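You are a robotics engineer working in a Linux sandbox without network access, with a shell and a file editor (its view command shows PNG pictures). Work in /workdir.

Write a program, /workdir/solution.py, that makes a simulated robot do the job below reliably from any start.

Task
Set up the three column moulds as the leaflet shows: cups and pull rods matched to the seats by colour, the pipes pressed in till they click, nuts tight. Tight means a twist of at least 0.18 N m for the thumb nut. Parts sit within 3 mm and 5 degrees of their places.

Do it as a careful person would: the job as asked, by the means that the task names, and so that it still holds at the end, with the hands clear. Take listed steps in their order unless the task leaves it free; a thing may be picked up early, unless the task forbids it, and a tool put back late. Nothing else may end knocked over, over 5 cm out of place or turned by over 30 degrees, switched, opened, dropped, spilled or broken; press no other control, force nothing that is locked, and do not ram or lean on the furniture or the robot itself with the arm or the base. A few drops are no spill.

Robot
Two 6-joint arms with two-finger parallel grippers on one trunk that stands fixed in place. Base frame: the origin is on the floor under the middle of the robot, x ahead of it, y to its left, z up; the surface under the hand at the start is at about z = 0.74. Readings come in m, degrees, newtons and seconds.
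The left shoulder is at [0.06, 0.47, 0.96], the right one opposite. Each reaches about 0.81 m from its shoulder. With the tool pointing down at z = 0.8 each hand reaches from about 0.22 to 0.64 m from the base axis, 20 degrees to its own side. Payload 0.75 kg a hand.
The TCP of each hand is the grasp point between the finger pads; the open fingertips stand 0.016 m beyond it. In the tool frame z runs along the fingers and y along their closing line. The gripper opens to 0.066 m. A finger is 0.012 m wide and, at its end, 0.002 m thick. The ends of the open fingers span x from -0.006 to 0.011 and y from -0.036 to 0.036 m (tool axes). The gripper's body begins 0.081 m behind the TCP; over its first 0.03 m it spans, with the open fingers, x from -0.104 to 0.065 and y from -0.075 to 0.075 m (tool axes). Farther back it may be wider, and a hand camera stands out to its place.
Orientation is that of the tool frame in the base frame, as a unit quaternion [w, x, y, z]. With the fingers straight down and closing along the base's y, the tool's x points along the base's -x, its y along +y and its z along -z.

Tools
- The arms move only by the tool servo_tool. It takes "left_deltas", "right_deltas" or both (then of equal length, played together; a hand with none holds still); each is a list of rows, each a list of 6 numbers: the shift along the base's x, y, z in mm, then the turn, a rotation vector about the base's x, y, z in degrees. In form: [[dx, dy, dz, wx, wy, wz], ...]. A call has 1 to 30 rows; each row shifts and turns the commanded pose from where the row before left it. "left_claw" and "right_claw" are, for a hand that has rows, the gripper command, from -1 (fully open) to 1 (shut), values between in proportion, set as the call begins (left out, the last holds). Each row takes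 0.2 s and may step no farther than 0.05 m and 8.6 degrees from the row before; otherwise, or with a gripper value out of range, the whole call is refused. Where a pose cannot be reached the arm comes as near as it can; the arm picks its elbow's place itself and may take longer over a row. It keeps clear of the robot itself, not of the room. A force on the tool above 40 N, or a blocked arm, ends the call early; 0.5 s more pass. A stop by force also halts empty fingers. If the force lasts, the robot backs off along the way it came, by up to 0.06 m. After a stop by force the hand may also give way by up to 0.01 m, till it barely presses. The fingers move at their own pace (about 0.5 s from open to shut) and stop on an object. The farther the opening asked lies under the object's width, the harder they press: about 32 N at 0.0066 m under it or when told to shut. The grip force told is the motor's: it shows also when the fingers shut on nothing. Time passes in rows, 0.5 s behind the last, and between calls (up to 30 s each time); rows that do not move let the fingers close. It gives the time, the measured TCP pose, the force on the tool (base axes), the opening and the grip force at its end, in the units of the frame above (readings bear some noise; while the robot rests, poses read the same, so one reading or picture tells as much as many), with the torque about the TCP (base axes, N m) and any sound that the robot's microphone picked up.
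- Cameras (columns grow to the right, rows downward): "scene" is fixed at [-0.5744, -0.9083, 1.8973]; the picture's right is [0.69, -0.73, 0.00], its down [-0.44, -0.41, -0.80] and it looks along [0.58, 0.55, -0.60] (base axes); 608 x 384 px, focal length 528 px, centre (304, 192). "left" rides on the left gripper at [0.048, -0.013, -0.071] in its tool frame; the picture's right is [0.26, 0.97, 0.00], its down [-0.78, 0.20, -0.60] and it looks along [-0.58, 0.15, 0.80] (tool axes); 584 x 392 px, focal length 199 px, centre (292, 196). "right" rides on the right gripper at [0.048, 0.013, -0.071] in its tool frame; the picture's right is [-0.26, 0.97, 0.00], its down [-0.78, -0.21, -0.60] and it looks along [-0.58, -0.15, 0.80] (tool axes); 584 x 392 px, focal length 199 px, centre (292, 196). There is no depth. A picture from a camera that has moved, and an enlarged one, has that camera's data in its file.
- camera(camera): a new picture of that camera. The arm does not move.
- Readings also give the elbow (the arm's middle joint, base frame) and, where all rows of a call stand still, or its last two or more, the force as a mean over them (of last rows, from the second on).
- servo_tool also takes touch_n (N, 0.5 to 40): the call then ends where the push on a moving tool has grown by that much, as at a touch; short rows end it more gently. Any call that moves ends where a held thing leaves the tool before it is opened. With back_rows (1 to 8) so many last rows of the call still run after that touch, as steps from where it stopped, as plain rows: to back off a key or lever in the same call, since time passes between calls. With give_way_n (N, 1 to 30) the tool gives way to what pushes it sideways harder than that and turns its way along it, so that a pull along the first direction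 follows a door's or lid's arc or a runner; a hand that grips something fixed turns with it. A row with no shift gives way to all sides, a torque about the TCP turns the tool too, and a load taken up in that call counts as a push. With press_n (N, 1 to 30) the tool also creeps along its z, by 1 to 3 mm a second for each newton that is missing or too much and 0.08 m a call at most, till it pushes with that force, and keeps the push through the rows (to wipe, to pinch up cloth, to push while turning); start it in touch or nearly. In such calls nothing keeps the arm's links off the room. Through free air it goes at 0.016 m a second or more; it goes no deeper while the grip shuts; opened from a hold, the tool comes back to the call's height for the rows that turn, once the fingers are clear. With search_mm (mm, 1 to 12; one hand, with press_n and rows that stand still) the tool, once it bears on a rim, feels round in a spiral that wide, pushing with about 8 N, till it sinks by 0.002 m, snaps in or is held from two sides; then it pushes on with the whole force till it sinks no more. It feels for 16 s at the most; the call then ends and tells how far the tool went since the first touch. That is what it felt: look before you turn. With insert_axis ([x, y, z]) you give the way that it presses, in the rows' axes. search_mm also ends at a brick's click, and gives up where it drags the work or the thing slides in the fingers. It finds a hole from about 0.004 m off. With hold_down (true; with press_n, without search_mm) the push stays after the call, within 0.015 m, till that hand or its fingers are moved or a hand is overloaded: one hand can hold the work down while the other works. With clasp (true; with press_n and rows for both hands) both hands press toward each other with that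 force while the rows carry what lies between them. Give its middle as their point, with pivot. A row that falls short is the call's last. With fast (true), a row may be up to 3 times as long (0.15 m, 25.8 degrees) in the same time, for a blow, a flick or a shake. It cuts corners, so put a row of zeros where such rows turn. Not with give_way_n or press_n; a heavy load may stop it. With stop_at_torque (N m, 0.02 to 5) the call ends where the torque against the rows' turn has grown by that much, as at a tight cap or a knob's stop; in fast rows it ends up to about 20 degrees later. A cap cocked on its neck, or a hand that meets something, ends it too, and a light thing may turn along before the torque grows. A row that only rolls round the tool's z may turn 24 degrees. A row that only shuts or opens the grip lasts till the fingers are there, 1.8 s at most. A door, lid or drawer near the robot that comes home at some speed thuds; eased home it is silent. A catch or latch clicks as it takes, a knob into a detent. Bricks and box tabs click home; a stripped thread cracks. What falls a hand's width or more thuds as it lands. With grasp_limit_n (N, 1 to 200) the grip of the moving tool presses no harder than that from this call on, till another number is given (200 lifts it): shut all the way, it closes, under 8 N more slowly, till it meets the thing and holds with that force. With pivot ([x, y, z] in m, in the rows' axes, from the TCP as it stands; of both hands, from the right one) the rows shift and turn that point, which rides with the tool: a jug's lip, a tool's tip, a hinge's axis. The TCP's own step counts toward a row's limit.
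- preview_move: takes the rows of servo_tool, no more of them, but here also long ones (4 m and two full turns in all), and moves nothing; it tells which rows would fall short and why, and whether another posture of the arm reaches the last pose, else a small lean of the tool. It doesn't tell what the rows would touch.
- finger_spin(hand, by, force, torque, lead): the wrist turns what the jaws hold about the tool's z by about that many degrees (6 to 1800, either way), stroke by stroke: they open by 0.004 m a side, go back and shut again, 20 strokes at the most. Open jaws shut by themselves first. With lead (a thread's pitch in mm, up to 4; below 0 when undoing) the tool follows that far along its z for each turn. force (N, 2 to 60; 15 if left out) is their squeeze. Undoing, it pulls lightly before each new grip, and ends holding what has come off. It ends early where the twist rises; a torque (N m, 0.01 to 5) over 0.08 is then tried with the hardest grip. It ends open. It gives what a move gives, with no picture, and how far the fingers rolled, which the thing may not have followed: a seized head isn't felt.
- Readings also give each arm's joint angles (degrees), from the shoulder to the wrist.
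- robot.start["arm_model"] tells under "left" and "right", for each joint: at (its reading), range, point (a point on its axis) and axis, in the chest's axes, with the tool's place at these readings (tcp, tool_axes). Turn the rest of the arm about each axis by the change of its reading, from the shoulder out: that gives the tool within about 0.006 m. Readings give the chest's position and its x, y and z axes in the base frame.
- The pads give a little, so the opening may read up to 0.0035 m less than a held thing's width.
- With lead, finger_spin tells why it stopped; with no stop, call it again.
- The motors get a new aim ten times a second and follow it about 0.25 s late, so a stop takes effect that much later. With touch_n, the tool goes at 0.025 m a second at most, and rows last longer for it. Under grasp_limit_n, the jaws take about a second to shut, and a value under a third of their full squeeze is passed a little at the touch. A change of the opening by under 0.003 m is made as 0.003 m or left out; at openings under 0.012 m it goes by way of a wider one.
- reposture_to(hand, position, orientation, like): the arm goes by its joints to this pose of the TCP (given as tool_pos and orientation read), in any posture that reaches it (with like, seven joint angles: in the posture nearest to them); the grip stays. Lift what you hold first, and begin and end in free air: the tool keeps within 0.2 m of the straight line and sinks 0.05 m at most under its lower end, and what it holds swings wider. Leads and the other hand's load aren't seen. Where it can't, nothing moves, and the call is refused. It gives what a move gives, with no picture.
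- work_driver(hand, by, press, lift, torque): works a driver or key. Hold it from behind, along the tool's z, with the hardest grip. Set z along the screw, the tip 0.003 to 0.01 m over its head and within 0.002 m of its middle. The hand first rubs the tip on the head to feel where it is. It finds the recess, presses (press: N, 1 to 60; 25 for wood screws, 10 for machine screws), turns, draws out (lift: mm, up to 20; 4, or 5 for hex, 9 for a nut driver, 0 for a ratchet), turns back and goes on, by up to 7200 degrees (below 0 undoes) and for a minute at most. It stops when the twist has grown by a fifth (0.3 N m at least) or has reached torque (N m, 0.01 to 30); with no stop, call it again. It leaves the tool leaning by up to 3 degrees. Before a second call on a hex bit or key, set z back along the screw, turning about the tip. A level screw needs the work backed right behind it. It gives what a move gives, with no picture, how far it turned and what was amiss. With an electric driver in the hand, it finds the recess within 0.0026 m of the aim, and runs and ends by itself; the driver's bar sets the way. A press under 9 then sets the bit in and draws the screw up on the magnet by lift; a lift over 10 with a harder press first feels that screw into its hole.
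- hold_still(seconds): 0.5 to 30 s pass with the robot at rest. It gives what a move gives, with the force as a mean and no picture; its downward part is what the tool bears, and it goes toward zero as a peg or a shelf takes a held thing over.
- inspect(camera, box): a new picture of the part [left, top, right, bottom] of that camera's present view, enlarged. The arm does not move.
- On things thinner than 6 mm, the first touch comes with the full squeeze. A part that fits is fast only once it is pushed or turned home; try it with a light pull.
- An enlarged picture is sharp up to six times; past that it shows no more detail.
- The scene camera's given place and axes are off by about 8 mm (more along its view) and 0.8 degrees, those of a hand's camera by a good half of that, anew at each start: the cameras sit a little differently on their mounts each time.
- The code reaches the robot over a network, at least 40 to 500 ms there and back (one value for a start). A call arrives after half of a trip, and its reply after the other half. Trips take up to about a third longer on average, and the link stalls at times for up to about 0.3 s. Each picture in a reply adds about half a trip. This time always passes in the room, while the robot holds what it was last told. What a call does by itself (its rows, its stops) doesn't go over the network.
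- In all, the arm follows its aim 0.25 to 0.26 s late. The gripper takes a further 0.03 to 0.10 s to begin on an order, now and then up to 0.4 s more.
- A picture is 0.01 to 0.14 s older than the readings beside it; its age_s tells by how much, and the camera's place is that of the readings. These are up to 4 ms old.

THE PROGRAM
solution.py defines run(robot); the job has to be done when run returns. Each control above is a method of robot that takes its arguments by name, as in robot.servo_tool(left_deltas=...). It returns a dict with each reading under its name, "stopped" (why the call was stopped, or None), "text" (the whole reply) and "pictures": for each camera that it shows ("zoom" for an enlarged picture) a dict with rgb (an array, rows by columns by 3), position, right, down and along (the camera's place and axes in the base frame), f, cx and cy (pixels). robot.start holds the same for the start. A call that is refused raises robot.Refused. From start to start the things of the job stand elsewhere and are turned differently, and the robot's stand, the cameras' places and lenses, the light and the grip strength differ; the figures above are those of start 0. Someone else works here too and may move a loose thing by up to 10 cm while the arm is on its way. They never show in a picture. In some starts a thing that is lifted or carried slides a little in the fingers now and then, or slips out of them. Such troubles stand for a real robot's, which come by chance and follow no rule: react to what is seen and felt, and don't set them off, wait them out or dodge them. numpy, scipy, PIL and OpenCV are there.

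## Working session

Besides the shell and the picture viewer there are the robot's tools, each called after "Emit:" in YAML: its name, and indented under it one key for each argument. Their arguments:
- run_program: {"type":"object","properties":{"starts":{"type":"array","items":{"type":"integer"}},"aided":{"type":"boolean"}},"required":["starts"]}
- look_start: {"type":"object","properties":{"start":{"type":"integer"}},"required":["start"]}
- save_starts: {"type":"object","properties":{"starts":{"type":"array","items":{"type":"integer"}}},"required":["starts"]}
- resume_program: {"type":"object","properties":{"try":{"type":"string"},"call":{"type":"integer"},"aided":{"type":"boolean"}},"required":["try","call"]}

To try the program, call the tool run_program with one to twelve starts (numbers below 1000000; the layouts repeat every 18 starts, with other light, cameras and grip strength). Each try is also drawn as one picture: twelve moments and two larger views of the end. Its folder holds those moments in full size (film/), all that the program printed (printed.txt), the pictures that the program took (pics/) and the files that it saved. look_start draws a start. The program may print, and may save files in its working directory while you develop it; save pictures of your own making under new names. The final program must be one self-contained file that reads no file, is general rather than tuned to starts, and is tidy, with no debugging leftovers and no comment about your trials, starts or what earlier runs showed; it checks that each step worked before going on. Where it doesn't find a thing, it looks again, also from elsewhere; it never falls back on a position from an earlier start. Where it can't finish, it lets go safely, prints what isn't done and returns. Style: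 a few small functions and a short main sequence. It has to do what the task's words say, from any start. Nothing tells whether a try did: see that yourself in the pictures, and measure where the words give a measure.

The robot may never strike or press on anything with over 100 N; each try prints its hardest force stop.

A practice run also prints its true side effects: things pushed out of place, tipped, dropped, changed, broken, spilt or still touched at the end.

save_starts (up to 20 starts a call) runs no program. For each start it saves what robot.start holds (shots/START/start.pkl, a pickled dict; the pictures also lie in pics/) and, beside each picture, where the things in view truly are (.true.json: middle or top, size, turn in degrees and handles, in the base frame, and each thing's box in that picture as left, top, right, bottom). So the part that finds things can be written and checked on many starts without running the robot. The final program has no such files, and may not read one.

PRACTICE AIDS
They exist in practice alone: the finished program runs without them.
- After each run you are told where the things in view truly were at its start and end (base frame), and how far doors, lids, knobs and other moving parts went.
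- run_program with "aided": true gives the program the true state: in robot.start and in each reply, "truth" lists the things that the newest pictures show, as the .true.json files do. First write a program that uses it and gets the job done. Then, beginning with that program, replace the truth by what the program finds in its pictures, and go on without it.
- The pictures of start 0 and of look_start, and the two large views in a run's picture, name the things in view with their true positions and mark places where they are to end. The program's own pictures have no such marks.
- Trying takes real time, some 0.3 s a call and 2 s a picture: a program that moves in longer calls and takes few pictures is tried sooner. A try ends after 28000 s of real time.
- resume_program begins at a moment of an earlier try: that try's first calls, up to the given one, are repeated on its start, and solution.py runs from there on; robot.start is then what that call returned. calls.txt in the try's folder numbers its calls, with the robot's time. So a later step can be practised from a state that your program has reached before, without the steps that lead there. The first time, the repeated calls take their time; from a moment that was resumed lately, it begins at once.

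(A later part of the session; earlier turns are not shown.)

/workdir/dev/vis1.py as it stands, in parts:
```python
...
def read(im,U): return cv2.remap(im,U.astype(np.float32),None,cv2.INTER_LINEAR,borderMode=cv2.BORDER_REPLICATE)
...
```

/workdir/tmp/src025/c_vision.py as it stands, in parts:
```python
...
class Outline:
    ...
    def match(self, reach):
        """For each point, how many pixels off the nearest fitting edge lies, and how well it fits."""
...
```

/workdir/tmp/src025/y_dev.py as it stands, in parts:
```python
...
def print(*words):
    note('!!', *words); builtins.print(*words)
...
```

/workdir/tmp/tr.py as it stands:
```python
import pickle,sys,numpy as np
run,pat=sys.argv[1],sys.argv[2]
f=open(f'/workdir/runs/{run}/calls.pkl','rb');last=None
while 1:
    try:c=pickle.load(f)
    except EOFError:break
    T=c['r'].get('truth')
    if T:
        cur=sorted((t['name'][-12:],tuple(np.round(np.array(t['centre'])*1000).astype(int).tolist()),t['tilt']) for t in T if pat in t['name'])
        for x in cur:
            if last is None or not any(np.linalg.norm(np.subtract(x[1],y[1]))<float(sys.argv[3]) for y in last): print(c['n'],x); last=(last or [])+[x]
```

```bash
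cd /workdir; ./vw 025_start42 299 301 308 310; sed -n '425,520p' runs/025_start42/log.txt | grep -v "^   #" | cut -c1-170 | head -70
```

```text
lined up nut [   5.9   -4.5   -3.4    0.1    0.4 -179.9] [ 0. -0.]
     ~ nut tilt 0.3 true [541.  27. 876.] -17.0 0 err [ 4.5  0.  -0.6]
lowered nut 2.0 [-1.3 -2.8 12.8]
   look #329 right left bas:0.40/185+393(0.2) bra:0.18/179+182(0.1) pip:0.74/50+27(0.5) cup:0.20/84+117(0.5) nut:0.74/144+9(0.2)
lined up nut [   5.6   -4.9    6.5   -0.2    0.2 -180. ] [ 0. -0.]
     ~ nut tilt 0.1 true [540.  27. 886.] -17.0 1 err [ 3.9 -0.2 -0.4]
lowered nut 2.0 [-1.4 -2.5 12.8]
   look #342 right left bas:0.44/168+394(0.6) bra:0.22/174+185(0.3) pip:0.73/51+26(0.3) cup:0.20/81+116(0.3) nut:0.90/143(0.1)
lined up nut [  -0.2   -0.8   -1.6   -1.8    1.6 -179.2] [ 0. -0.]
     ~ nut tilt 1.5 true [544.  32. 878.] -16.0 1 err [ 4.6 -1.3 -0.4]
lowered nut 2.0 [ 0.8  1.7 16.3]
   look #355 right left bas:0.45/153+402(0.1) bra:0.26/181+212(0.1) pip:0.68/58+27(0.5) cup:0.18/76+116(0.5) nut:0.81/138+14(0.2)
lined up nut [   1.6   -1.3   -2.9   -0.3    1.9 -179.2] [ 1.  -0.7]
     ~ nut tilt 1.2 true [544.  31. 877.] -17.0 1 err [ 4.9 -0.6 -0.1]
lowered nut 2.0 [ 0.5  0.3 12.2]
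   look #368 right left bas:0.41/173+400(0.2) bra:0.27/183+219(0.1) pip:0.69/66+29(0.4) cup:0.19/79+116(0.8) nut:0.80/143+15(0.1)
lined up nut [  -0.6   -3.    -3.7   -0.     1.8 -178.8] [-1.   0.7]
     ~ nut tilt 1.1 true [541.  33. 876.] -16.0 1 err [ 4.  -0.6 -0.3]
lowered nut 2.0 [-1.   0.8 13.2]
   look #381 right left bas:0.45/125+403(0.1) bra:0.29/189+263(0.3) pip:0.67/84+33(0.2) cup:0.16/74+109(0.8) nut:0.84/138+19(0.2)
lined up nut [  3.   -4.8   5.1   0.8  -0.6 179.9] [ 0. -0.]
     ~ nut tilt 0.6 true [540.  30. 884.] -17.0 1 err [ 4.4  0.3 -1.1]
lowered nut 2.0 [-1.9 -1.8 12.8]
   look #394 right left bas:0.41/162+396(0.1) bra:0.27/173+204(0.2) pip:0.70/50+27(0.1) cup:0.19/79+116(0.8) nut:0.84/139+11(0.1)
lined up nut [   5.     0.    -3.2   -0.9    0.9 -179.5] [ 1.9 -1.4]
     ~ nut tilt 0.8 true [545.  29. 876.] -16.0 1 err [ 4.4  0.7 -0.8]
lowered nut 2.0 [ 2.1 -1.1 14.4]
   look #407 right left bas:0.44/174+395(0.1) bra:0.26/178+191(0.4) pip:0.72/50+26(0.5) cup:0.17/81+118(0.6) nut:0.92/143(0.1)
lined up nut [  -0.5   -1.3   -5.1   -1.     2.  -179.4] [-1.9  1.4]
     ~ nut tilt 1.4 true [543.  34. 874.] -16.0 1 err [ 4.5  0.5 -0.9]
lowered nut 2.0 [-0.7 -0.5  6.6][ WARN:0@0.019] global loadsave.cpp:275 findDecoder imread_('runs/025_start42/v0308.jpg'): can't open/read file: check file path/integrity
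Traceback (most recent call last):
  File "/workdir/./vw", line 6, in <module>
    ims.append(cv2.resize(cv2.imread(p),(584,392)))
               ~~~~~~~~~~^^^^^^^^^^^^^^^^^^^^^^^^^
cv2.error: OpenCV(4.12.0) /io/opencv/modules/imgproc/src/resize.cpp:4208: error: (-215:Assertion failed) !ssize.empty() in function 'resize'
```

View /workdir/tmp/a.png

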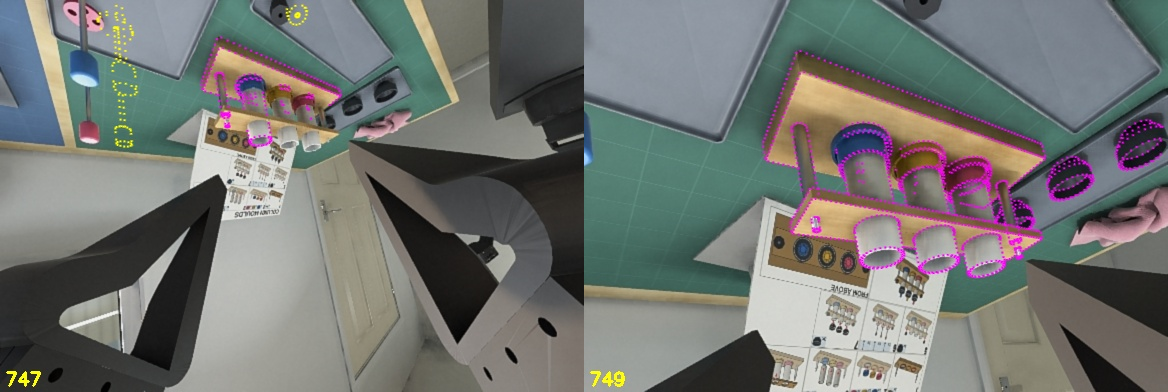

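```bash
cd /workdir; ./vw 025_start42 299 301 310 311
```

```text
(no output)
```

View /workdir/tmp/a.png

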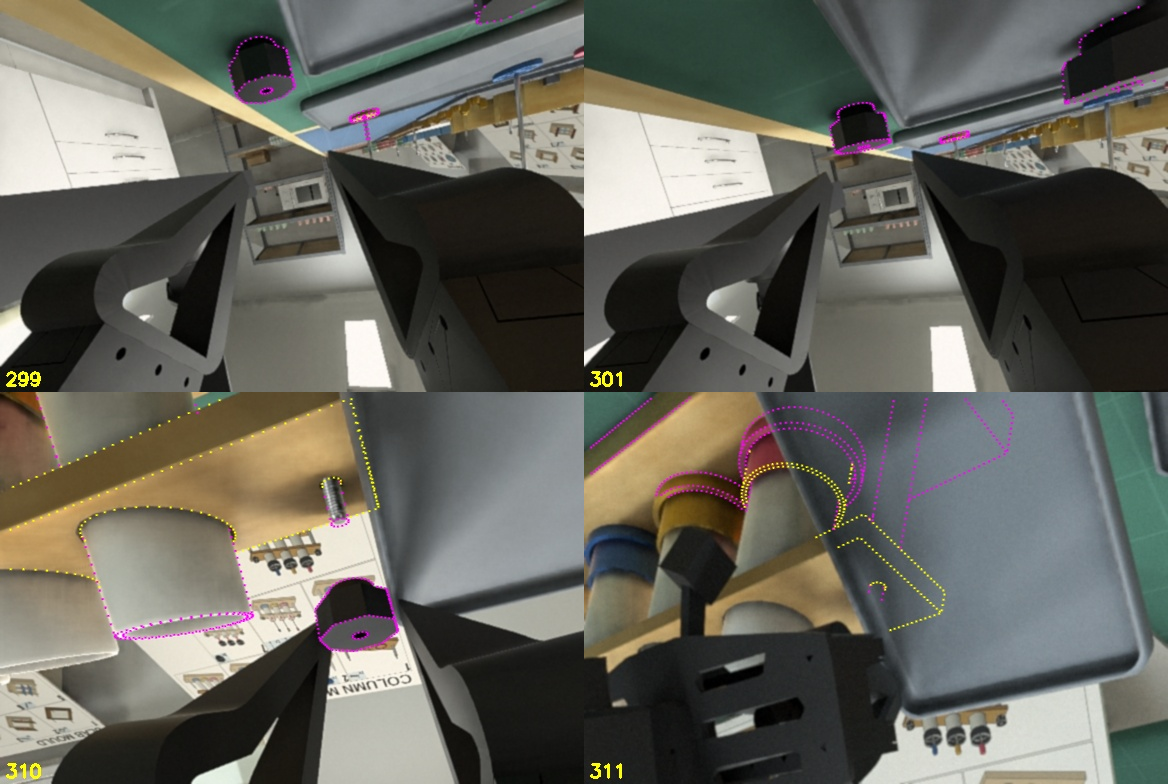

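```bash
cd /workdir; cat tmp/ep.py; python3 tmp/ep.py 025 nut | cut -c1-200 | head -40
```

```text
# per grip episode: lean, tries, success, mean estimation error (true - est) in radial/tangential of the arm
import sys,re,glob,numpy as np
np.set_printoptions(precision=1,suppress=True)
vec=lambda s:np.array(s.split(),float)
rows=[]
for d in sorted(glob.glob(f'/workdir/runs/{sys.argv[1]}_start*'),key=lambda s:int(s.split('start')[1])):
    L=open(d+'/log.txt').read().split('\n');cur=None
    for i,l in enumerate(L):
        if l.startswith('fetch'):
            m=re.search(r"fetch (.*?) [\d.]+ \('(\w)\w+', (-?\d+)\)",l);cur=dict(st=d.split('start')[1],kind=m[1].split()[-1],side=m[2],lean=int(m[3]),errs=[],ok=0,n=0);rows.append(cur)
        elif l.startswith('lined up') and cur:
            cur['n']+=1
            m=re.search(r'true \[(.*?)\].*err \[(.*?)\]',L[i+1])
            if m:
                p,e=vec(m[1]),vec(m[2]);r=p[:2]-[60,470 if cur['side']=='l' else -470];r/=np.linalg.norm(r)
                cur['errs'].append([e[:2]@r,e[1]*r[0]-e[0]*r[1],e[2]])
        elif l.startswith('released') and cur and cur['n'] and not cur.get('x'): cur['ok']=1
        elif l.startswith('!!') and cur: cur['x']=1
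for kind in sys.argv[2:]:
    print(kind)
    for r in sorted(rows,key=lambda r:r['lean']):
        if r['kind']==kind and r['errs']: print('  ',r['st'],r['side'],r['lean'],'n',r['n'],'ok' if r['ok'] else 'FAIL',np.mean(r['errs'],0))
nut
   38 r 0 n 1 ok [0.2 0.  0.8]
   39 r 0 n 1 ok [-2.9  1.6 -0.2]
   40 r 0 n 1 ok [0.3 0.3 0.2]
   47 r 0 n 1 ok [ 0.7 -1.2  0.7]
   48 r 0 n 1 ok [-0.5  0.3  0. ]
   50 r 0 n 1 ok [-0.9  1.6  0.7]
   51 r 0 n 1 ok [-0.7  1.2  0.6]
   53 r 0 n 1 ok [-0.   0.9 -0.2]
   45 r 12 n 1 ok [-0.6 -0.1  0.7]
   49 r 12 n 1 ok [-0.4  1.7  1.2]
   40 l 24 n 1 ok [-0.5 -0.   0.4]
   45 l 24 n 1 ok [0.6 0.8 0.3]
   47 l 24 n 1 ok [-1.2 -0.8 -0.6]
   49 l 24 n 1 ok [0.4 1.2 0.3]
   50 l 24 n 4 ok [1.2 0.7 0.2]
   51 l 24 n 1 ok [ 0.8  0.6 -0.2]
   38 r 36 n 1 ok [-0.3  1.1  0. ]
   47 l 36 n 8 FAIL [-0.9 -0.8 -0.4]
   50 l 36 n 8 FAIL [ 0.9 -0.   0.1]
   53 l 36 n 1 ok [0.2 1.  0.3]
   39 r 48 n 3 ok [ 2.9 -1.9  0.2]
   42 r 60 n 8 ok [ 2.9 -3.3 -0.6]
   48 l 60 n 1 ok [-0.7  0.7 -0.3]
```

```bash
cd /workdir; grep -n "^==\|^!!\|^fetch\|^found" runs/025_start46/log.txt | cut -c1-160 | sed -n 14,70p
```

```text
28:found pink rod 0.73 [ 577.5 -422.2  833.1] 0.32
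33:found pipe 0.82 [555.4 240.8 803.7] 0.54
34:found pipe 0.8 [371.  240.7 802.8] 0.55
42:found pipe 0.68 [432.9 229.7 765.6] 90.43
43:== put_in pink cup call 25 t 43 cpu 26
44:fetch pink cup 0.61 ('right', 12) 
84:== put_in yellow cup call 58 t 97 cpu 30
85:fetch yellow cup 0.26 ('right', 0) 
90:!! Trouble: the yellow cup is not where it was
95:found yellow cup 0.8 [370.1 -78.5 758.2] 176.95
96:fetch yellow cup 15.28 ('right', 144) relay [376.1 -88.8 769.6] 90
120:fetch yellow cup 8.61 ('right', 60) relay [377.9 -73.1 744.5] 0
123:!! Trouble: the blue cup is not where it was
128:found blue cup 0.66 [379.6  16.1 755.2] 0.9
129:fetch yellow cup 9.31 ('right', 48) 
157:!! Trouble: the yellow cup cannot be made out in the fingers
163:!! Trouble: the yellow cup does not stand at its place
225:!! Trouble: no yellow cup is in sight
230:== put_in blue cup call 185 t 392 cpu 168
231:fetch blue cup 0.35 ('right', 12) 
265:== put_pipe pipe call 212 t 438 cpu 174
266:fetch pipe 5.21 ('left', 24) relay [377.9 -73.1 744.5] 0
291:fetch pipe 0.0 ('right', 0) 
345:== put_pipe pipe call 274 t 556 cpu 189
346:fetch pipe 5.42 ('left', 12) relay [379.5  16.4 744.4] 0
371:fetch pipe 0.37 ('right', 12) 
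482:!! Trouble: the pipe does not go in
494:fetch pipe 1.61 ('right', 24) 
598:!! Trouble: the pipe does not go in
610:fetch pipe 2.37 ('right', 12) 
711:!! Trouble: the pipe does not go in
724:fetch pipe 3.59 ('right', 24) 
827:!! Trouble: the pipe does not go in
839:fetch pipe 4.2 ('right', 36) 
948:!! Trouble: the pipe does not go in
960:fetch pipe 4.45 ('right', 12) 
1069:!! Trouble: the pipe does not go in
1081:fetch pipe 5.58 ('right', 24) 
1181:!! Trouble: the pipe does not go in
1193:fetch pipe 6.15 ('right', 36) 
1298:!! Trouble: the pipe does not go in
1310:fetch pipe 6.67 ('right', 12) 
1414:!! Trouble: the pipe does not go in
1415:== withdraw None call 1160 t 2012 cpu 286
1430:!! Not in place: brace, collar, collar, collar, pipe, pipe, pink rod, yellow rod, blue rod, nut, nut
1431:!! The job is not finished.
1432:== end call 1174 t 2032 cpu 288 mem 313
```

```bash
cd /workdir; python3 tmp/tr.py 025_start46 "yellow base" 6 | head -20; sed -n '84,97p;155,166p;222,231p' runs/025_start46/log.txt | cut -c1-200; ./vw 025_start46 60 64 183 185 2>&1 | tail -1
```

```text
1 ('low base cup', (369, -156, 756), 0)
61 ('low base cup', (361, -82, 756), 0)
77 ('low base cup', (362, -80, 785), 0)
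78 ('low base cup', (362, -85, 797), 88)
81 ('low base cup', (359, -82, 776), 92)
82 ('low base cup', (361, -80, 770), 92)
83 ('low base cup', (368, -76, 770), 90)
101 ('low base cup', (372, -74, 801), 90)
102 ('low base cup', (500, -124, 809), 178)
105 ('low base cup', (503, -124, 788), 179)
113 ('low base cup', (503, -124, 777), 179)
== put_in yellow cup call 58 t 97 cpu 30
fetch yellow cup 0.26 ('right', 0) 
   #59 t100  {'right_deltas': 5, 'right_claw': -1.0} [ 376.7 -151.2  822.6] miss [-0.15 -0.56 -0.86 -0.03 0.40 -0.31] F [6.0, 6.0, -2.5] o 65.7 
   look #60 right bas:0.76/428(0.1) cup:0.75/148(0.4) nut:0.81/15(1.5) nut:0.79/54(0.4) cup:0.70/70(0.4) bra:0.94/65(0.4)
   #61 t104  {'right_deltas': 11} [ 371.  -156.1  795.6] miss [-0.04 -0.55 0.78 -0.03 -0.51 0.09] F [-0.7, -1.1, 2.9] o 65.7 
   look #62 right bas:0.74/385(0.0) cup:0.02/173(0.2) nut:0.88/24(0.4) nut:0.72/57(0.1) cup:0.58/70(0.1)
!! Trouble: the yellow cup is not where it was
   #63 t105  {'right_deltas': 3, 'right_claw': -1.0} [ 370.8 -156.1  795.3] miss [0.01 -0.46 0.69 -0.11 -0.35 0.18] F [-0.01, -0.84, 2.14] o 65.7 
   #64 t108  {'right_deltas': 14} [ 368.5 -158.5  842.5] miss [0.01 0.08 0.51 0.03 -0.09 0.15] F [1.1, -0.1, -3.7] o 65.7 
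   #65 t111  {'right_deltas': 6, 'right_claw': -1.0} [ 292.3 -223.9 1034.4] miss [-0.01 -0.39 -0.58 -0.06 0.07 0.11] F [4.9, 2.8, 0.8] o 65.7 
   look #66 right bas:0.82/350(0.9) nut:0.63/45(0.7) rod:0.75/90(0.6) nut:0.73/40(0.1) bra:0.84/332(0.3) cup:0.77/77(0.3) rod:0.76/53(0.3)
found yellow cup 0.8 [370.1 -78.5 758.2] 176.95
fetch yellow cup 15.28 ('right', 144) relay [376.1 -88.8 769.6] 90
   #67 t120  {'right_deltas': 8, 'right_claw': -1.0} [365.  -88.5 806.7] miss [0.12 0.56 0.23 -0.54 0.15 0.14] F [-7.6, -5.2, 1.2] o 65.7 
   look #116 right left bas:0.65/637+549(0.3) cup:0.83/214(0.2) cup:0.38/251+16(0.3)
   look #118 right left bas:0.65/636+546(0.1) cup:0.83/214(0.1) cup:0.28/246+27(2.9)
!! Trouble: the yellow cup cannot be made out in the fingers
   #119 t218  {'right_deltas': 3, 'right_claw': -1.0} [ 506.  -121.2  795.9] miss [0.02 -0.20 -0.05 -0.68 -0.04 0.84] F [-2.02, -1.04, 3.49] o 65.7 
   #120 t221  {'right_deltas': 12} [ 507.3 -120.1  829.4] miss [0.00 0.30 -0.39 -0.57 0.01 0.66] F [5.4, 4.8, -5.1] o 65.7 
   look #122 right left bas:0.72/644+751(0.3) cup:0.81/89+215(0.2) cup:0.28/252+120(0.8)
released yellow cup 0.28 [  0.    0.    0.    0.    0.  -89.8]
     ~ yellow cup tilt 0.0 true [ 504. -123.  776.] 126.0 180 err [1.  0.8 0. ]
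!! Trouble: the yellow cup does not stand at its place
   #123 t223  {'right_deltas': 3, 'right_claw': -1.0} [ 507.3 -120.4  829.7] miss [-0.02 0.23 -0.33 -0.57 -0.00 0.64] F [4.22, 4.88, -4.46] o 65.7 
   #124 t227  {'right_deltas': 14} [ 506.1 -122.3  876.9] miss [-0.02 0.16 0.13 0.04 0.13 -0.09] F [2.0, 0.8, -4.8] o 65.7 
   look #126 left right bas:0.74/1163+363(0.1) cup:0.87/214+23(0.1) cup:0.23/190+124(1.1)
   look #180 left pip:0.76/94(0.9) pip:1.00/33(0.2) col:0.74/27(0.1) col:0.78/90(0.1)
   #181 t387  {'left_deltas': 4, 'left_claw': -1.0} [ 299.   403.6 1029.5] miss [-0.10 -0.45 -0.12 -0.04 -0.42 0.38] F [4.7, -0.2, 1.9] o 66.0 
   look #182 left pip:0.72/86(0.6) pip:1.00/16(0.0) col:0.70/65(0.1) col:0.54/23(0.1)
!! Trouble: no yellow cup is in sight
   #183 t392  {'left_deltas': 3, 'left_claw': -1.0} [ 297.6  403.  1029.2] miss [-0.37 -0.51 -0.02 0.03 -0.21 0.10] F [3.93, 0.21, 0.55] o 66.0 
   look #185 left right bas:0.84/79+1114(0.5) cup:0.72/172(0.4) cup:0.36/188(1.1)
released yellow cup 0.36 [  0.4  -0.3  -0.9   0.1   1.5 -89.8]
     ~ yellow cup tilt 1.4 true [ 504. -123.  776.] 126.0 180 err [1.5 1.5 0.9]
== put_in blue cup call 185 t 392 cpu 168
fetch blue cup 0.35 ('right', 12) 
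```

```bash
cd /workdir; (python3 tmp/snap.py 025_start46 > tmp/s1.out 2>&1; python3 tmp/snap.py 025_start47 >> tmp/s1.out 2>&1;  python3 tmp/snap.py 025_start50 >> tmp/s1.out 2>&1 ) & ./vw 025_start46 66 68 118 185
```

```text
(no output)
```

View /workdir/tmp/a.png

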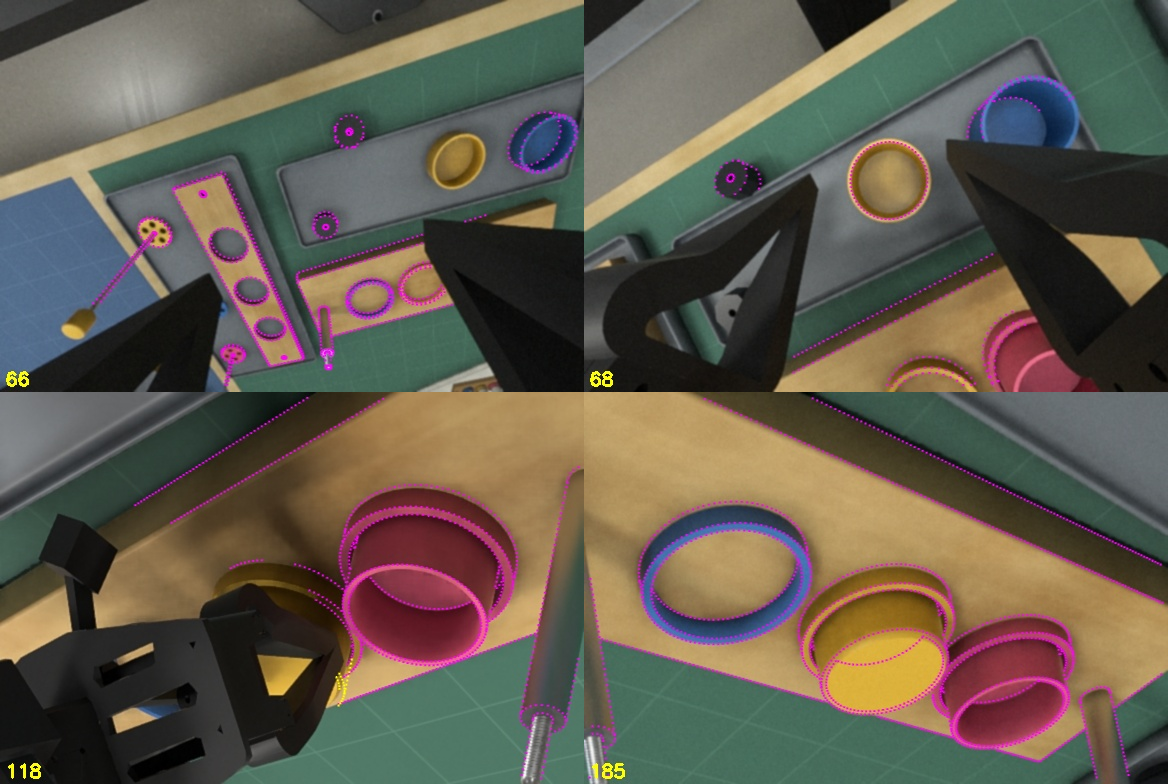

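```bash
cd /workdir; cat > tmp/q10.py <<'E'
import re,glob,sys,numpy as np
np.set_printoptions(precision=2,suppress=True,linewidth=200)
R={};S={}
for f in sorted(glob.glob('runs/%s_start*/log.txt'%sys.argv[1])):
    L=open(f).read().splitlines()
    for i,l in enumerate(L):
        m=re.match(r'released (.*?) ([\d.]+) ',l)
        if m: R.setdefault(m[1].split()[-1],[]).append(float(m[2]))
        if l.startswith('lined up') or l.startswith('down'):
            k=l.split('[')[0].split()[-1]
            j=max(j for j in range(i) if L[j].startswith('   look'))
            m=re.findall(r'(\w+):([\d.]+)/',L[j])
            if m and m[-1][0]==k[:3]: S.setdefault((k,l[:4]),[]).append(float(m[-1][1]))
for k,x in R.items(): print('released',k,len(x),np.sort(x)[:8],np.median(x))
for k,x in sorted(S.items()): print(k,len(x),np.sort(x)[:8],np.median(x))
E
python3 tmp/q10.py 025; grep -h "^in hand" runs/025_start*/log.txt | awk '{k=$(NF-2); v=$(NF-1); a[k]=a[k]" "v} END{for(k in a) print k, a[k]}' | python3 -c "
import sys,numpy as np
for l in sys.stdin:
    k,*v=l.split();v=np.sort(np.array(v,float));print(k,len(v),v[:4],v[-4:])"
```

```text
released cup 40 [0.17 0.23 0.28 0.36 0.65 0.65 0.67 0.68] 0.715
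released pipe 65 [0.59 0.61 0.61 0.62 0.63 0.63 0.63 0.64] 0.72
released brace 21 [0.12 0.64 0.64 0.66 0.66 0.67 0.68 0.68] 0.72
released nut 29 [0.08 0.55 0.59 0.59 0.6  0.62 0.63 0.66] 0.84
released rod 31 [0.43 0.44 0.46 0.47 0.49 0.49 0.49 0.5 ] 0.53
released collar 38 [0.13 0.53 0.55 0.58 0.58 0.58 0.58 0.6 ] 0.64
('brace', 'down') 11 [0.6  0.63 0.64 0.65 0.65 0.66 0.68 0.69] 0.66
('brace', 'line') 110 [0.6  0.63 0.63 0.64 0.64 0.64 0.65 0.65] 0.7
('collar', 'down') 30 [0.58 0.6  0.6  0.61 0.61 0.62 0.62 0.62] 0.645
('collar', 'line') 70 [0.42 0.42 0.42 0.44 0.45 0.47 0.47 0.47] 0.55
('cup', 'down') 35 [0.55 0.58 0.6  0.61 0.62 0.62 0.63 0.63] 0.69
('cup', 'line') 42 [0.42 0.44 0.48 0.49 0.5  0.51 0.53 0.53] 0.565
('nut', 'down') 22 [0.46 0.53 0.55 0.55 0.56 0.61 0.63 0.63] 0.74
('nut', 'line') 49 [0.51 0.52 0.55 0.61 0.61 0.65 0.67 0.68] 0.82
('pipe', 'down') 34 [0.56 0.62 0.63 0.63 0.65 0.65 0.66 0.66] 0.7
('pipe', 'line') 121 [0.52 0.61 0.64 0.65 0.65 0.67 0.67 0.67] 0.72
('rod', 'down') 32 [0.39 0.43 0.48 0.48 0.48 0.49 0.49 0.5 ] 0.52
('rod', 'line') 47 [0.58 0.59 0.61 0.62 0.62 0.65 0.66 0.66] 0.73
rod 31 [14.2 14.3 14.3 14.3] [14.7 14.7 14.8 14.8]
pipe 66 [42.3 42.4 42.4 42.5] [43.1 43.1 43.2 43.2]
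nut 29 [25.7 25.7 25.7 25.7] [26.1 26.2 28.1 28.8]
brace 22 [57. 57. 57. 57.] [57.4 57.4 57.5 57.5]
cup 38 [49.5 49.6 49.6 49.6] [50.2 50.3 50.3 50.3]
collar 38 [53.1 53.3 53.3 53.3] [55.1 55.1 55.1 55.2]
```

```bash
cd /workdir; python3 tmp/ep.py 025 brace | cut -c1-200; python3 tmp/ep.py 023 brace | cut -c1-200; awk '/^== put_brace/,/^== put_nut/' runs/025_start51/log.txt | sed -E "s/\{'left_deltas': /L/;s/\{'right_deltas': /R/;s/'(left|right)_claw'/c/;s/  +/ /g;s/\[ /[/g" | cut -c1-170 | sed -n 1,90p
```

```text
brace
   38 r 0 n 2 ok [-2.1 -1.5 -0.1]
   39 r 0 n 7 FAIL [-0.8  0.6  0.1]
   39 r 0 n 3 ok [-0.5  0.7  0.2]
   47 r 0 n 7 FAIL [-1.4  0.4  0.2]
   47 r 0 n 3 ok [-1.  -1.3  0. ]
   48 r 0 n 2 ok [ 0.4 -0.  -0.1]
   49 r 0 n 5 ok [-0.8  0.2 -0.4]
   51 r 0 n 5 ok [0.7 1.  0. ]
   53 r 0 n 4 ok [-0.8  1.2  0. ]
   39 r 12 n 9 FAIL [1.3 1.2 0.7]
   40 r 12 n 9 FAIL [0.7 0.  0.3]
   42 r 12 n 2 ok [0.7 0.1 0.2]
   45 r 12 n 10 FAIL [0.9 0.1 0.3]
   50 r 12 n 2 ok [-1.1 -1.9  0.1]
   51 r 12 n 9 FAIL [ 1.5 -0.2  0.5]
   51 r 12 n 9 FAIL [1.5 0.  0.4]
   40 r 24 n 9 FAIL [ 0.9 -0.3  0.1]
   40 r 24 n 2 ok [ 1.  -0.3  0.2]
   45 r 24 n 9 FAIL [1.1 0.2 0.3]
   45 r 24 n 2 ok [ 0.8 -0.5  0.6]
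brace
   5 r -36 n 2 ok [-0.6 -1.  -0.2]
   16 r -36 n 9 FAIL [ 0.8 -1.4  0. ]
   1 r -12 n 2 ok [1.3 0.7 2.1]
   1 r -12 n 3 ok [ 1.1  0.2 -0.2]
   3 r -12 n 12 FAIL [1.1 0.8 0.8]
   14 r -12 n 3 ok [-2.2  0.6 -1.3]
   3 r 0 n 2 ok [ 1.7  1.2 -0.1]
   7 r 0 n 3 ok [-2.5  0.4  0.5]
   10 r 0 n 3 ok [ 0.5 -0.9  0.2]
   12 r 0 n 6 ok [1.1 0.9 0.6]
   0 r 12 n 2 ok [-0.1  1.3  0.2]
   3 r 12 n 9 FAIL [ 1.2 -0.9  0.5]
   6 r 12 n 6 ok [1.8 1.4 0.8]
   4 r 24 n 2 ok [-0.6  1.2  0. ]
   8 r 24 n 2 ok [-0.8 -0.6  0.1]
   16 r 60 n 3 ok [-0.7 -0.2 -0.6]
== put_brace brace call 270 t 554 cpu 65
fetch brace 1.75 ('right', 12) 
 #271 t560 L9, c: -1.0} [292.9 162.8 1056.4] miss [-0.56 -0.56 -2.24 0.67 1.72 -0.96] F [3.2, -4.5, 2.1] o 65.8 
 look #272 left bas:0.77/280(0.9) col:0.79/70(0.2) pip:0.64/44(0.1) cup:0.44/23(0.1) col:0.74/66(0.1)
 #273 t567 R27, c: -1.0} [506.8 -344.6 799.2] miss [0.38 0.92 -1.12 -0.61 -0.18 1.37] F [1.2, 1.0, 2.7] o 66.1 
 look #274 right bas:0.73/72(0.5) bra:0.92/394(0.2) rod:0.35/14(0.3)
 #275 t571 R10} [501.8 -348.6 778.7] miss [-0.09 0.43 0.13 -0.36 -0.26 0.01] F [-1.3, -0.2, 2.3] o 66.1 
 look #276 right bas:0.76/35(0.4) bra:0.93/436(0.2) rod:0.47/16(1.1)
 #277 t574 R9} [501.1 -348. 764.1] miss [-0.09 0.35 0.03 -0.17 0.24 -0.02] F [-6.1, -0.6, 4.6] o 65.8 
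 #278 t577 R7} [501.7 -348. 763.8] miss [-0.04 -0.03 0.09 -0.27 0.24 -0.08] F [-1.2, -0.4, 5.0] o 65.8 
 #279 t579 R7} [502.9 -347. 763.6] miss [-0.07 -0.10 0.17 0.04 -0.21 -0.05] F [-2.5, -0.5, 7.0] o 65.8 
 #280 t580 R3, c: 1.0} [503.1 -346.6 763.8] miss [-0.08 -0.09 0.11 0.17 -0.19 -0.00] F [-5.37, -1.14, 5.09] o 57.4 
 #281 t582 R5} [502. -346.2 793.4] miss [-0.07 0.51 0.25 0.30 -0.58 -0.42] F [0.5, 0.2, -4.7] o 57.4 
in hand brace 57.4 32.6
 ~ brace tilt 0.4 true [486. -345. 779.] -179.0 0 err [-0.4 1.8 1.7]
 #282 t587 R18} [507.3 -121. 937.7] miss [0.30 0.61 -2.26 -0.78 1.70 0.46] F [2.7, 1.2, 2.4] o 57.4 
 look #284 right left bas:0.59/45+338(0.2) pip:0.63/23+126(0.3) pip:0.58/21+158(0.3) pip:0.64/29+119(0.3) bra:0.80/465+602(1.0)
tops [-0.3 -0.5 -0.1 0.4 0.4 0.7]
 #285 t592 R12} [502. -122.8 909.6] miss [-0.12 0.85 -0.51 0.35 0.56 0.17] F [9.3, 6.9, -1.8] o 57.4 
 look #287 right left bas:0.70/50+363(0.3) pip:0.50/36+63(0.3) pip:0.60/21+99(0.2) pip:0.54/39+34(0.3) bra:0.82/440+577(0.3)
tops [-0.4 -0.6 -0.1 0.3 0.6 0.7]
 #288 t596 R7} [502.3 -123.2 910.6] miss [-0.16 0.15 0.12 0.26 -0.11 -0.00] F [8.7, 6.2, -1.1] o 57.4 
 #289 t598 R7} [502.6 -122.9 912.5] miss [-0.13 -0.03 0.10 0.18 -0.17 0.07] F [10.3, 6.4, -0.9] o 57.4 
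 #290 t600 R5} [502.5 -122.8 912.8] miss [0.02 -0.02 -0.02 -0.18 -0.04 0.02] F [6.1, 4.7, -2.2] o 57.4 
 #291 t602 R4} [502.4 -122.8 913. ] miss [0.01 -0.03 0.01 -0.14 -0.05 0.01] F [7.1, 3.8, -1.6] o 57.4 
 #292 t604 R4} [502.3 -122.7 913. ] miss [0.05 -0.11 0.20 -0.22 -0.29 0.06] F [10.5, 7.2, -1.4] o 57.4 
lined up brace [0.2 0.5 0.4 0.1 0.2 -0.3] [0. 0.]
 ~ brace tilt 8.1 true [502. -102. 902.] 91.0 8 err [0.6 0.3 0.9]
 #293 t607 R11} [501.9 -122.6 905.5] miss [-0.02 -0.35 0.10 0.09 0.02 0.00] F [1.2, 1.1, 1.9] o 57.4 
rolling (2.5, -2, 8) 0.98
 #294 t609 R9} [503.8 -122.8 901.6] miss [0.05 -0.37 0.28 0.09 0.22 0.16] F [-8.3, -4.5, 0.0] o 57.4 
rolling (-1, -5, 8) -3.06
 #295 t612 R11} [505.4 -122.1 898.8] miss [0.02 -0.78 1.17 0.17 -0.72 0.18] F [-9.3, -6.1, -0.2] o 57.4 
rolling (0, -9, 0) -7.44
 #296 t615 R8} [505.6 -122.3 895.3] miss [-0.00 -0.53 0.83 0.12 -0.40 0.21] F [-3.6, -2.0, 0.1] o 57.4 
rolling (0, -12, 0) -11.01
 #297 t617 R8} [505.4 -122.7 890.5] miss [-0.05 -0.11 0.41 0.10 0.02 -0.32] F [-7.56, -5.41, -0.69] o 57.4 
 look #299 right left bas:0.64/501(0.2) pip:0.67/61+121(0.4) pip:0.60/51+149(0.6) pip:0.69/41+52(0.4) bra:0.72/324+483(1.5)
 #300 t622 R10} [505.1 -121.1 888.1] miss [-0.06 -0.31 0.81 0.38 -0.38 -0.39] F [-9.8, -6.7, -1.0] o 57.4 
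 #301 t624 R6} [505.9 -121.8 888.3] miss [0.01 0.00 -0.08 -0.15 0.36 -0.01] F [-10.5, -7.8, -2.0] o 57.4 
 #302 t626 R5} [506. -121.6 888.4] miss [0.01 0.05 -0.12 -0.07 0.35 0.02] F [-9.3, -5.9, -1.1] o 57.4 
 #303 t628 R4} [506.9 -121. 887.4] miss [-0.00 0.36 -0.48 -0.04 0.36 0.02] F [-11.7, -9.0, -2.1] o 57.4 
lined up brace [0.1 0.1 -1.8 -0. 0. 0.3] [0. -0.]
 ~ brace tilt 0.0 true [505. -101. 875.] 91.0 0 err [0.9 1.1 0.8]
 #304 t631 R9} [508.6 -119.5 884.5] miss [0.04 -0.51 -0.52 -0.08 0.18 0.24] F [4.6, 2.4, 10.5] o 57.4 
lowered brace 14.0 [2. 1.6 22. ]
 #305 t634 R10} [506.5 -120.4 888.5] miss [0.00 0.14 0.27 0.15 -0.38 0.14] F [-2.6, -2.3, -3.7] o 57.4 
 look #307 right left bas:0.77/37+504(0.2) pip:0.65/59+122(0.3) pip:0.63/49+152(0.2) pip:0.70/38+46(0.3) bra:0.75/283+441(0.2)
 #308 t637 R7} [506.7 -120.2 890.2] miss [0.11 -0.42 0.52 -0.18 -0.41 0.05] F [-0.9, -0.1, -2.9] o 57.4 
lined up brace [-0.4 -0.1 1. -0. -0.5 -0.1] [0. -0.]
 ~ brace tilt 0.5 true [505. -100. 877.] 91.0 0 err [1.2 1.5 -0. ]
 #309 t640 R10} [508.5 -119.5 884.3] miss [-0.01 -0.56 -0.39 0.04 0.12 0.21] F [6.2, 4.1, 9.8] o 57.4 
lowered brace 14.0 [1.8 1.4 21.8]
 #310 t643 R11} [506.5 -120.6 888.8] miss [0.10 0.47 -0.46 -0.20 0.41 0.52] F [-1.8, -2.5, -4.5] o 57.4 
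 look #312 right left bas:0.76/37+507(0.1) pip:0.69/59+121(0.3) pip:0.59/49+151(0.2) pip:0.68/39+46(0.2) bra:0.72/284+445(0.1)
 #313 t647 R7} [507.3 -120. 890.1] miss [0.11 -0.40 0.56 -0.20 -0.70 0.15] F [8.9, 6.4, -1.9] o 57.4 
 #314 t649 R5} [507.4 -120. 890.4] miss [-0.05 -0.06 0.08 0.22 -0.29 -0.24] F [8.4, 6.2, -2.2] o 57.4 
 #315 t651 R5} [507.5 -120. 890.6] miss [0.03 -0.01 -0.04 -0.04 -0.21 0.05] F [11.2, 7.7, -0.7] o 57.4 
 #316 t653 R5} [506.5 -121.5 891.7] miss [-0.08 -0.04 -0.15 0.07 0.44 -0.17] F [-6.5, -3.7, -3.5] o 57.4 
 #317 t654 R5} [506.7 -121.4 892.3] miss [-0.00 0.05 -0.20 -0.11 0.32 0.02] F [-4.3, -2.5, -3.2] o 57.4 
 #318 t656 R4} [505.8 -120.8 893.2] miss [-0.01 0.03 -0.20 0.20 0.45 0.16] F [-5.7, -2.3, -2.3] o 57.4 
 #319 t658 R4} [507.1 -120.4 896.9] miss [-0.03 -0.09 -0.53 0.09 0.48 -0.03] F [1.8, 1.5, -1.8] o 57.4 
lined up brace [-0.4 0.3 7.8 -0.3 -0. -0.2] [0. -0.]
 ~ brace tilt 0.3 true [506. -101. 884.] 91.0 1 err [1.7 0.5 0.2]
 #320 t661 R12} [508.8 -119.7 884.8] miss [-0.08 -0.82 0.01 0.24 -0.31 0.08] F [4.8, 3.8, 12.2] o 57.4 
lowered brace 14.0 [2.1 1.6 22.4]
 #321 t664 R10} [507.5 -121.8 887.4] miss [-0.03 0.14 0.47 0.12 -0.58 -0.12] F [-11.3, -8.3, -2.1] o 57.4 
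 look #323 right left bas:0.75/37+507(0.0) pip:0.68/61+123(0.5) pip:0.60/51+152(0.2) pip:0.67/40+47(0.1) bra:0.72/266+434(0.4)
 #324 t668 R7} [507.2 -121.4 887.7] miss [0.06 -0.30 0.57 -0.02 -0.40 0.01] F [-4.0, -2.1, -1.8] o 57.4 
 #325 t670 R6} [507.6 -121.4 887.8] miss [0.01 -0.05 0.06 0.01 -0.08 0.01] F [-3.6, -2.8, -2.4] o 57.4 
lined up brace [0.7 0.7 -1.6 -0.2 -0.4 0.2] [0.8 -0.9]
 ~ brace tilt 0.5 true [506. -102. 875.] 91.0 1 err [1.3 0.6 0.6]
 #326 t673 R9} [509.6 -119.9 884.6] miss [0.03 -0.27 -0.95 0.01 0.52 0.10] F [6.8, 4.5, 9.3] o 57.4 
lowered brace 14.0 [2.8 1. 21.8]
 #327 t676 R11} [505.9 -121.5 887.6] miss [-0.16 0.57 -0.37 0.08 0.55 -0.44] F [-1.6, -1.8, -4.7] o 57.4 
 look #329 right left bas:0.74/23+511(0.2) pip:0.69/61+123(0.1) pip:0.63/51+151(0.2) pip:0.66/40+49(0.1) bra:0.74/307+442(0.2)
 #330 t680 R7} [506.4 -120.8 889.2] miss [0.08 -0.42 0.56 -0.39 -0.39 0.07] F [-1.7, -2.2, -2.9] o 57.4 
 #331 t682 R6} [507.1 -119.8 891.2] miss [0.03 0.05 -0.47 -0.16 0.28 -0.09] F [-5.3, -3.3, -3.9] o 57.4 
 #332 t684 R6} [506. -119.3 892. ] miss [-0.00 -0.04 -0.06 0.22 0.08 0.15] F [-0.9, -0.3, -2.3] o 57.4 
 #333 t686 R4} [506.1 -119.2 892.3] miss [-0.01 -0.08 0.10 0.19 -0.16 -0.02] F [-2.9, -1.5, -3.0] o 57.4 
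 #334 t687 R4} [506.5 -119.2 892.8] miss [-0.02 0.08 -0.25 0.17 0.10 0.01] F [-2.4, -2.0, -3.4] o 57.4 
 #335 t689 R5} [506.1 -120.1 892.9] miss [0.01 0.06 -0.17 -0.07 0.27 0.08] F [-4.9, -4.5, -2.8] o 57.4 
lined up brace [-0.7 -0.9 3.5 -0.6 -0.1 0.3] [-0.8 0.9]
 ~ brace tilt 0.6 true [504. -100. 880.] 91.0 1 err [0.9 1.2 0.5]
 #336 t692 R11} [508.6 -118.9 884.7] miss [-0.02 -0.46 -0.63 -0.06 0.24 0.24] F [-2.2, -1.3, 8.8] o 57.4 
lowered brace 14.0 [1.7 2.2 22. ]
 #337 t695 R11} [507.7 -120. 889.3] miss [-0.02 0.29 -0.14 0.13 -0.30 -0.18] F [6.5, 4.6, -3.1] o 57.4 
 look #339 right left bas:0.74/36+514(0.0) pip:0.73/59+123(0.2) pip:0.62/49+152(0.2) pip:0.69/39+46(0.3) bra:0.76/267+442(0.2)
 #340 t699 R6} [506.1 -121.2 889.8] miss [0.10 -0.36 0.53 -0.26 -0.12 0.05] F [-4.4, -3.5, -4.1] o 57.4 
 #341 t701 R6} [506.5 -120.9 891.6] miss [-0.01 -0.03 -0.28 0.01 0.42 0.04] F [-5.5, -3.3, -3.7] o 57.4 
```

```bash
cd /workdir; sh() { W=170 ./lg 025_start$1 | grep -B$3 -A$4 -m1 "$2"; echo; }; sh 39 "held thing left" 12 14; sh 40 "held thing left" 10 14
```

```text
 #268 t469 L10, c: -1.0} [321.6 158.1 1052.4] F [3.2, -3.6, 2.3] o 66.0 
 look #269 left bas:0.81/271(0.6) col:0.90/18(0.3) pip:0.46/38(0.1) col:0.68/76(0.4) cup:0.47/25(0.1)
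 #270 t475 R24, c: -1.0} [476.5 -345.1 792. ] F [1.4, 0.8, 1.8] o 65.5 
 look #271 right bas:0.76/101(1.2) bra:0.84/397(0.6) rod:0.95/21(1.9) nut:0.51/45(1.2)
 #272 t478 R10} [473.5 -346.3 776. ] F [0.2, 1.0, 1.7] o 65.5 
 look #273 right bas:0.83/59(0.3) bra:0.83/429(0.2) rod:0.94/12(0.5) nut:0.46/45(0.3)
 #274 t480 R7} [474.8 -347.1 774.9] F [-0.4, -0.1, 2.0] o 65.5 
 #275 t483 R10} [473.5 -346.7 760.7] F [-1.7, -0.9, 3.4] o 65.5 
 #276 t484 R3, c: 1.0} [473.7 -346.7 760.5] F [-1.26, -0.24, 3.46] o 57.0 
 #277 t486 R5} [470.3 -347. 792. ] F [1.7, 1.0, -5.7] o 57.0 
in hand brace 57.0 33.1
 ~ brace tilt 0.8 true [437. -350. 781.] -180.0 1 err [-5.3 4. -1.7]
 #278 t488 R17} [459.6 -317.4 872.5] F [3.4, 0.5, -1.1] o 0.0 {'stopped': 'stopped in row 4 (right hand): the held thing left the tool; the commanded pose is now the meas
!! Trouble: the right arm was stopped: stopped in row 4 (right hand): the held thing left the tool; the commanded pose is now the measured one
 #279 t489 R3, c: 0.45} [458.7 -317.5 872.6] F [-2.88, -0.96, -0.57] o 17.9 
 #280 t493 R14} [457. -317.4 918.3] F [0.7, -0.3, -3.9] o 17.9 
 #281 t498 R23, c: -1.0} [312.2 -316. 1148.6] F [4.3, 1.9, 4.2] o 66.0 
 look #282 right bas:0.82/343(0.5) rod:0.73/106(0.9) rod:0.72/106(0.6) rod:0.76/96(0.1) pip:0.80/46(0.1) nut:0.76/41(0.2) pip:0.75/49(0.2) cup:0.38/32(0.1) pip:0.60/38(0.
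found brace 0.72 [433.3 -327.6 749.5] 0.74
fetch brace 1.71 ('right', 12) 
 #283 t508 R25, c: -1.0} [460.2 -339.4 789.9] F [-6.9, -0.8, 2.5] o 66.0 
 look #284 right bas:0.88/52(1.0) bra:0.85/400(0.7) rod:0.90/39(0.3) nut:0.49/45(0.5)
 #285 t510 R10} [463.4 -339.8 777.9] F [-5.9, -1.3, 2.4] o 66.0 
 look #286 right bas:0.94/47(0.2) bra:0.83/429(0.7) rod:0.15/13(0.4) nut:0.54/45(0.2)
 #287 t513 R7} [464.9 -341. 777.6] F [-1.8, -0.4, 0.3] o 66.0 
 #288 t515 R7} [462.7 -340.9 778.1] F [-2.1, -1.7, 1.2] o 66.0 
 #289 t517 R10} [464.3 -339. 763. ] F [0.7, -1.1, 1.8] o 66.0 

 look #186 left pip:0.78/88(1.3) col:0.81/45(0.7)
 #187 t335 L9} [382.6 261.7 882.6] F [1.5, 0.1, 2.4] o 62.0 
 look #188 left pip:0.82/98(0.9) col:0.86/53(0.5)
 #189 t337 L7} [381.4 262.1 882. ] F [-1.1, 0.7, 0.5] o 62.0 
 #190 t340 L11} [380.5 262.2 854.5] F [-2.1, 0.6, 2.7] o 62.0 
 #191 t342 L8} [380.8 261.8 852. ] F [-2.6, 1.8, 2.6] o 62.0 
 #192 t343 L3, c: 1.0} [380.6 261.9 852. ] F [-3.51, 1.74, 1.5] o 42.5 
 #193 t345 L5} [379.6 262.8 883.6] F [1.2, -0.2, -3.7] o 42.5 
in hand pipe 42.5 33.1
 ~ pipe tilt 0.6 true [379. 268. 836.] 87.0 1 err [1.8 0.8 0.1]
 #194 t347 L30} [421.8 231.1 1027.3] F [-2.1, 0.6, 0.2] o 0.0 {'stopped': 'stopped in row 5 (left hand): the held thing left the tool; the commanded pose is now the measu
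!! Trouble: the left arm was stopped: stopped in row 5 (left hand): the held thing left the tool; the commanded pose is now the measured one
 #195 t349 L3, c: 0.45} [421.5 231.3 1027.4] F [-5.38, 3.01, -1.79] o 18.0 
 #196 t355 L26, c: -1.0} [305.5 268.1 1144.4] F [3.8, -2.5, 5.3] o 66.0 
 look #197 left bas:0.78/217(2.4) col:0.67/96(0.6) col:0.68/88(0.1) pip:0.69/72(0.3) col:0.70/89(0.1) cup:0.64/46(0.3) cup:0.75/23(0.1)
found pipe 0.8 [396. 232.1 800.8] 0.33
fetch pipe 6.75 ('left', 36) 
 #198 t364 L26, c: -0.88} [402.6 229.5 893. ] F [-7.7, 3.4, -0.3] o 62.0 
 look #199 left pip:0.86/92(3.4) col:0.79/116(0.3)
 #200 t366 L9} [403.7 228.7 885.8] F [1.3, -0.2, 2.2] o 62.0 
 look #201 left pip:0.85/102(0.4) col:0.79/133(0.3)
 #202 t369 L7} [402.3 229.3 884.3] F [3.8, -2.1, -0.1] o 62.0 
 #203 t372 L11} [402.3 229.1 859.6] F [0.9, 1.0, 2.9] o 62.0 
 #204 t374 L8} [401.6 229. 853.4] F [3.3, -1.7, 1.6] o 62.0 
 #205 t375 L3, c: 1.0} [401.3 229.2 853.3] F [2.75, -1.11, 3.85] o 42.5 
```

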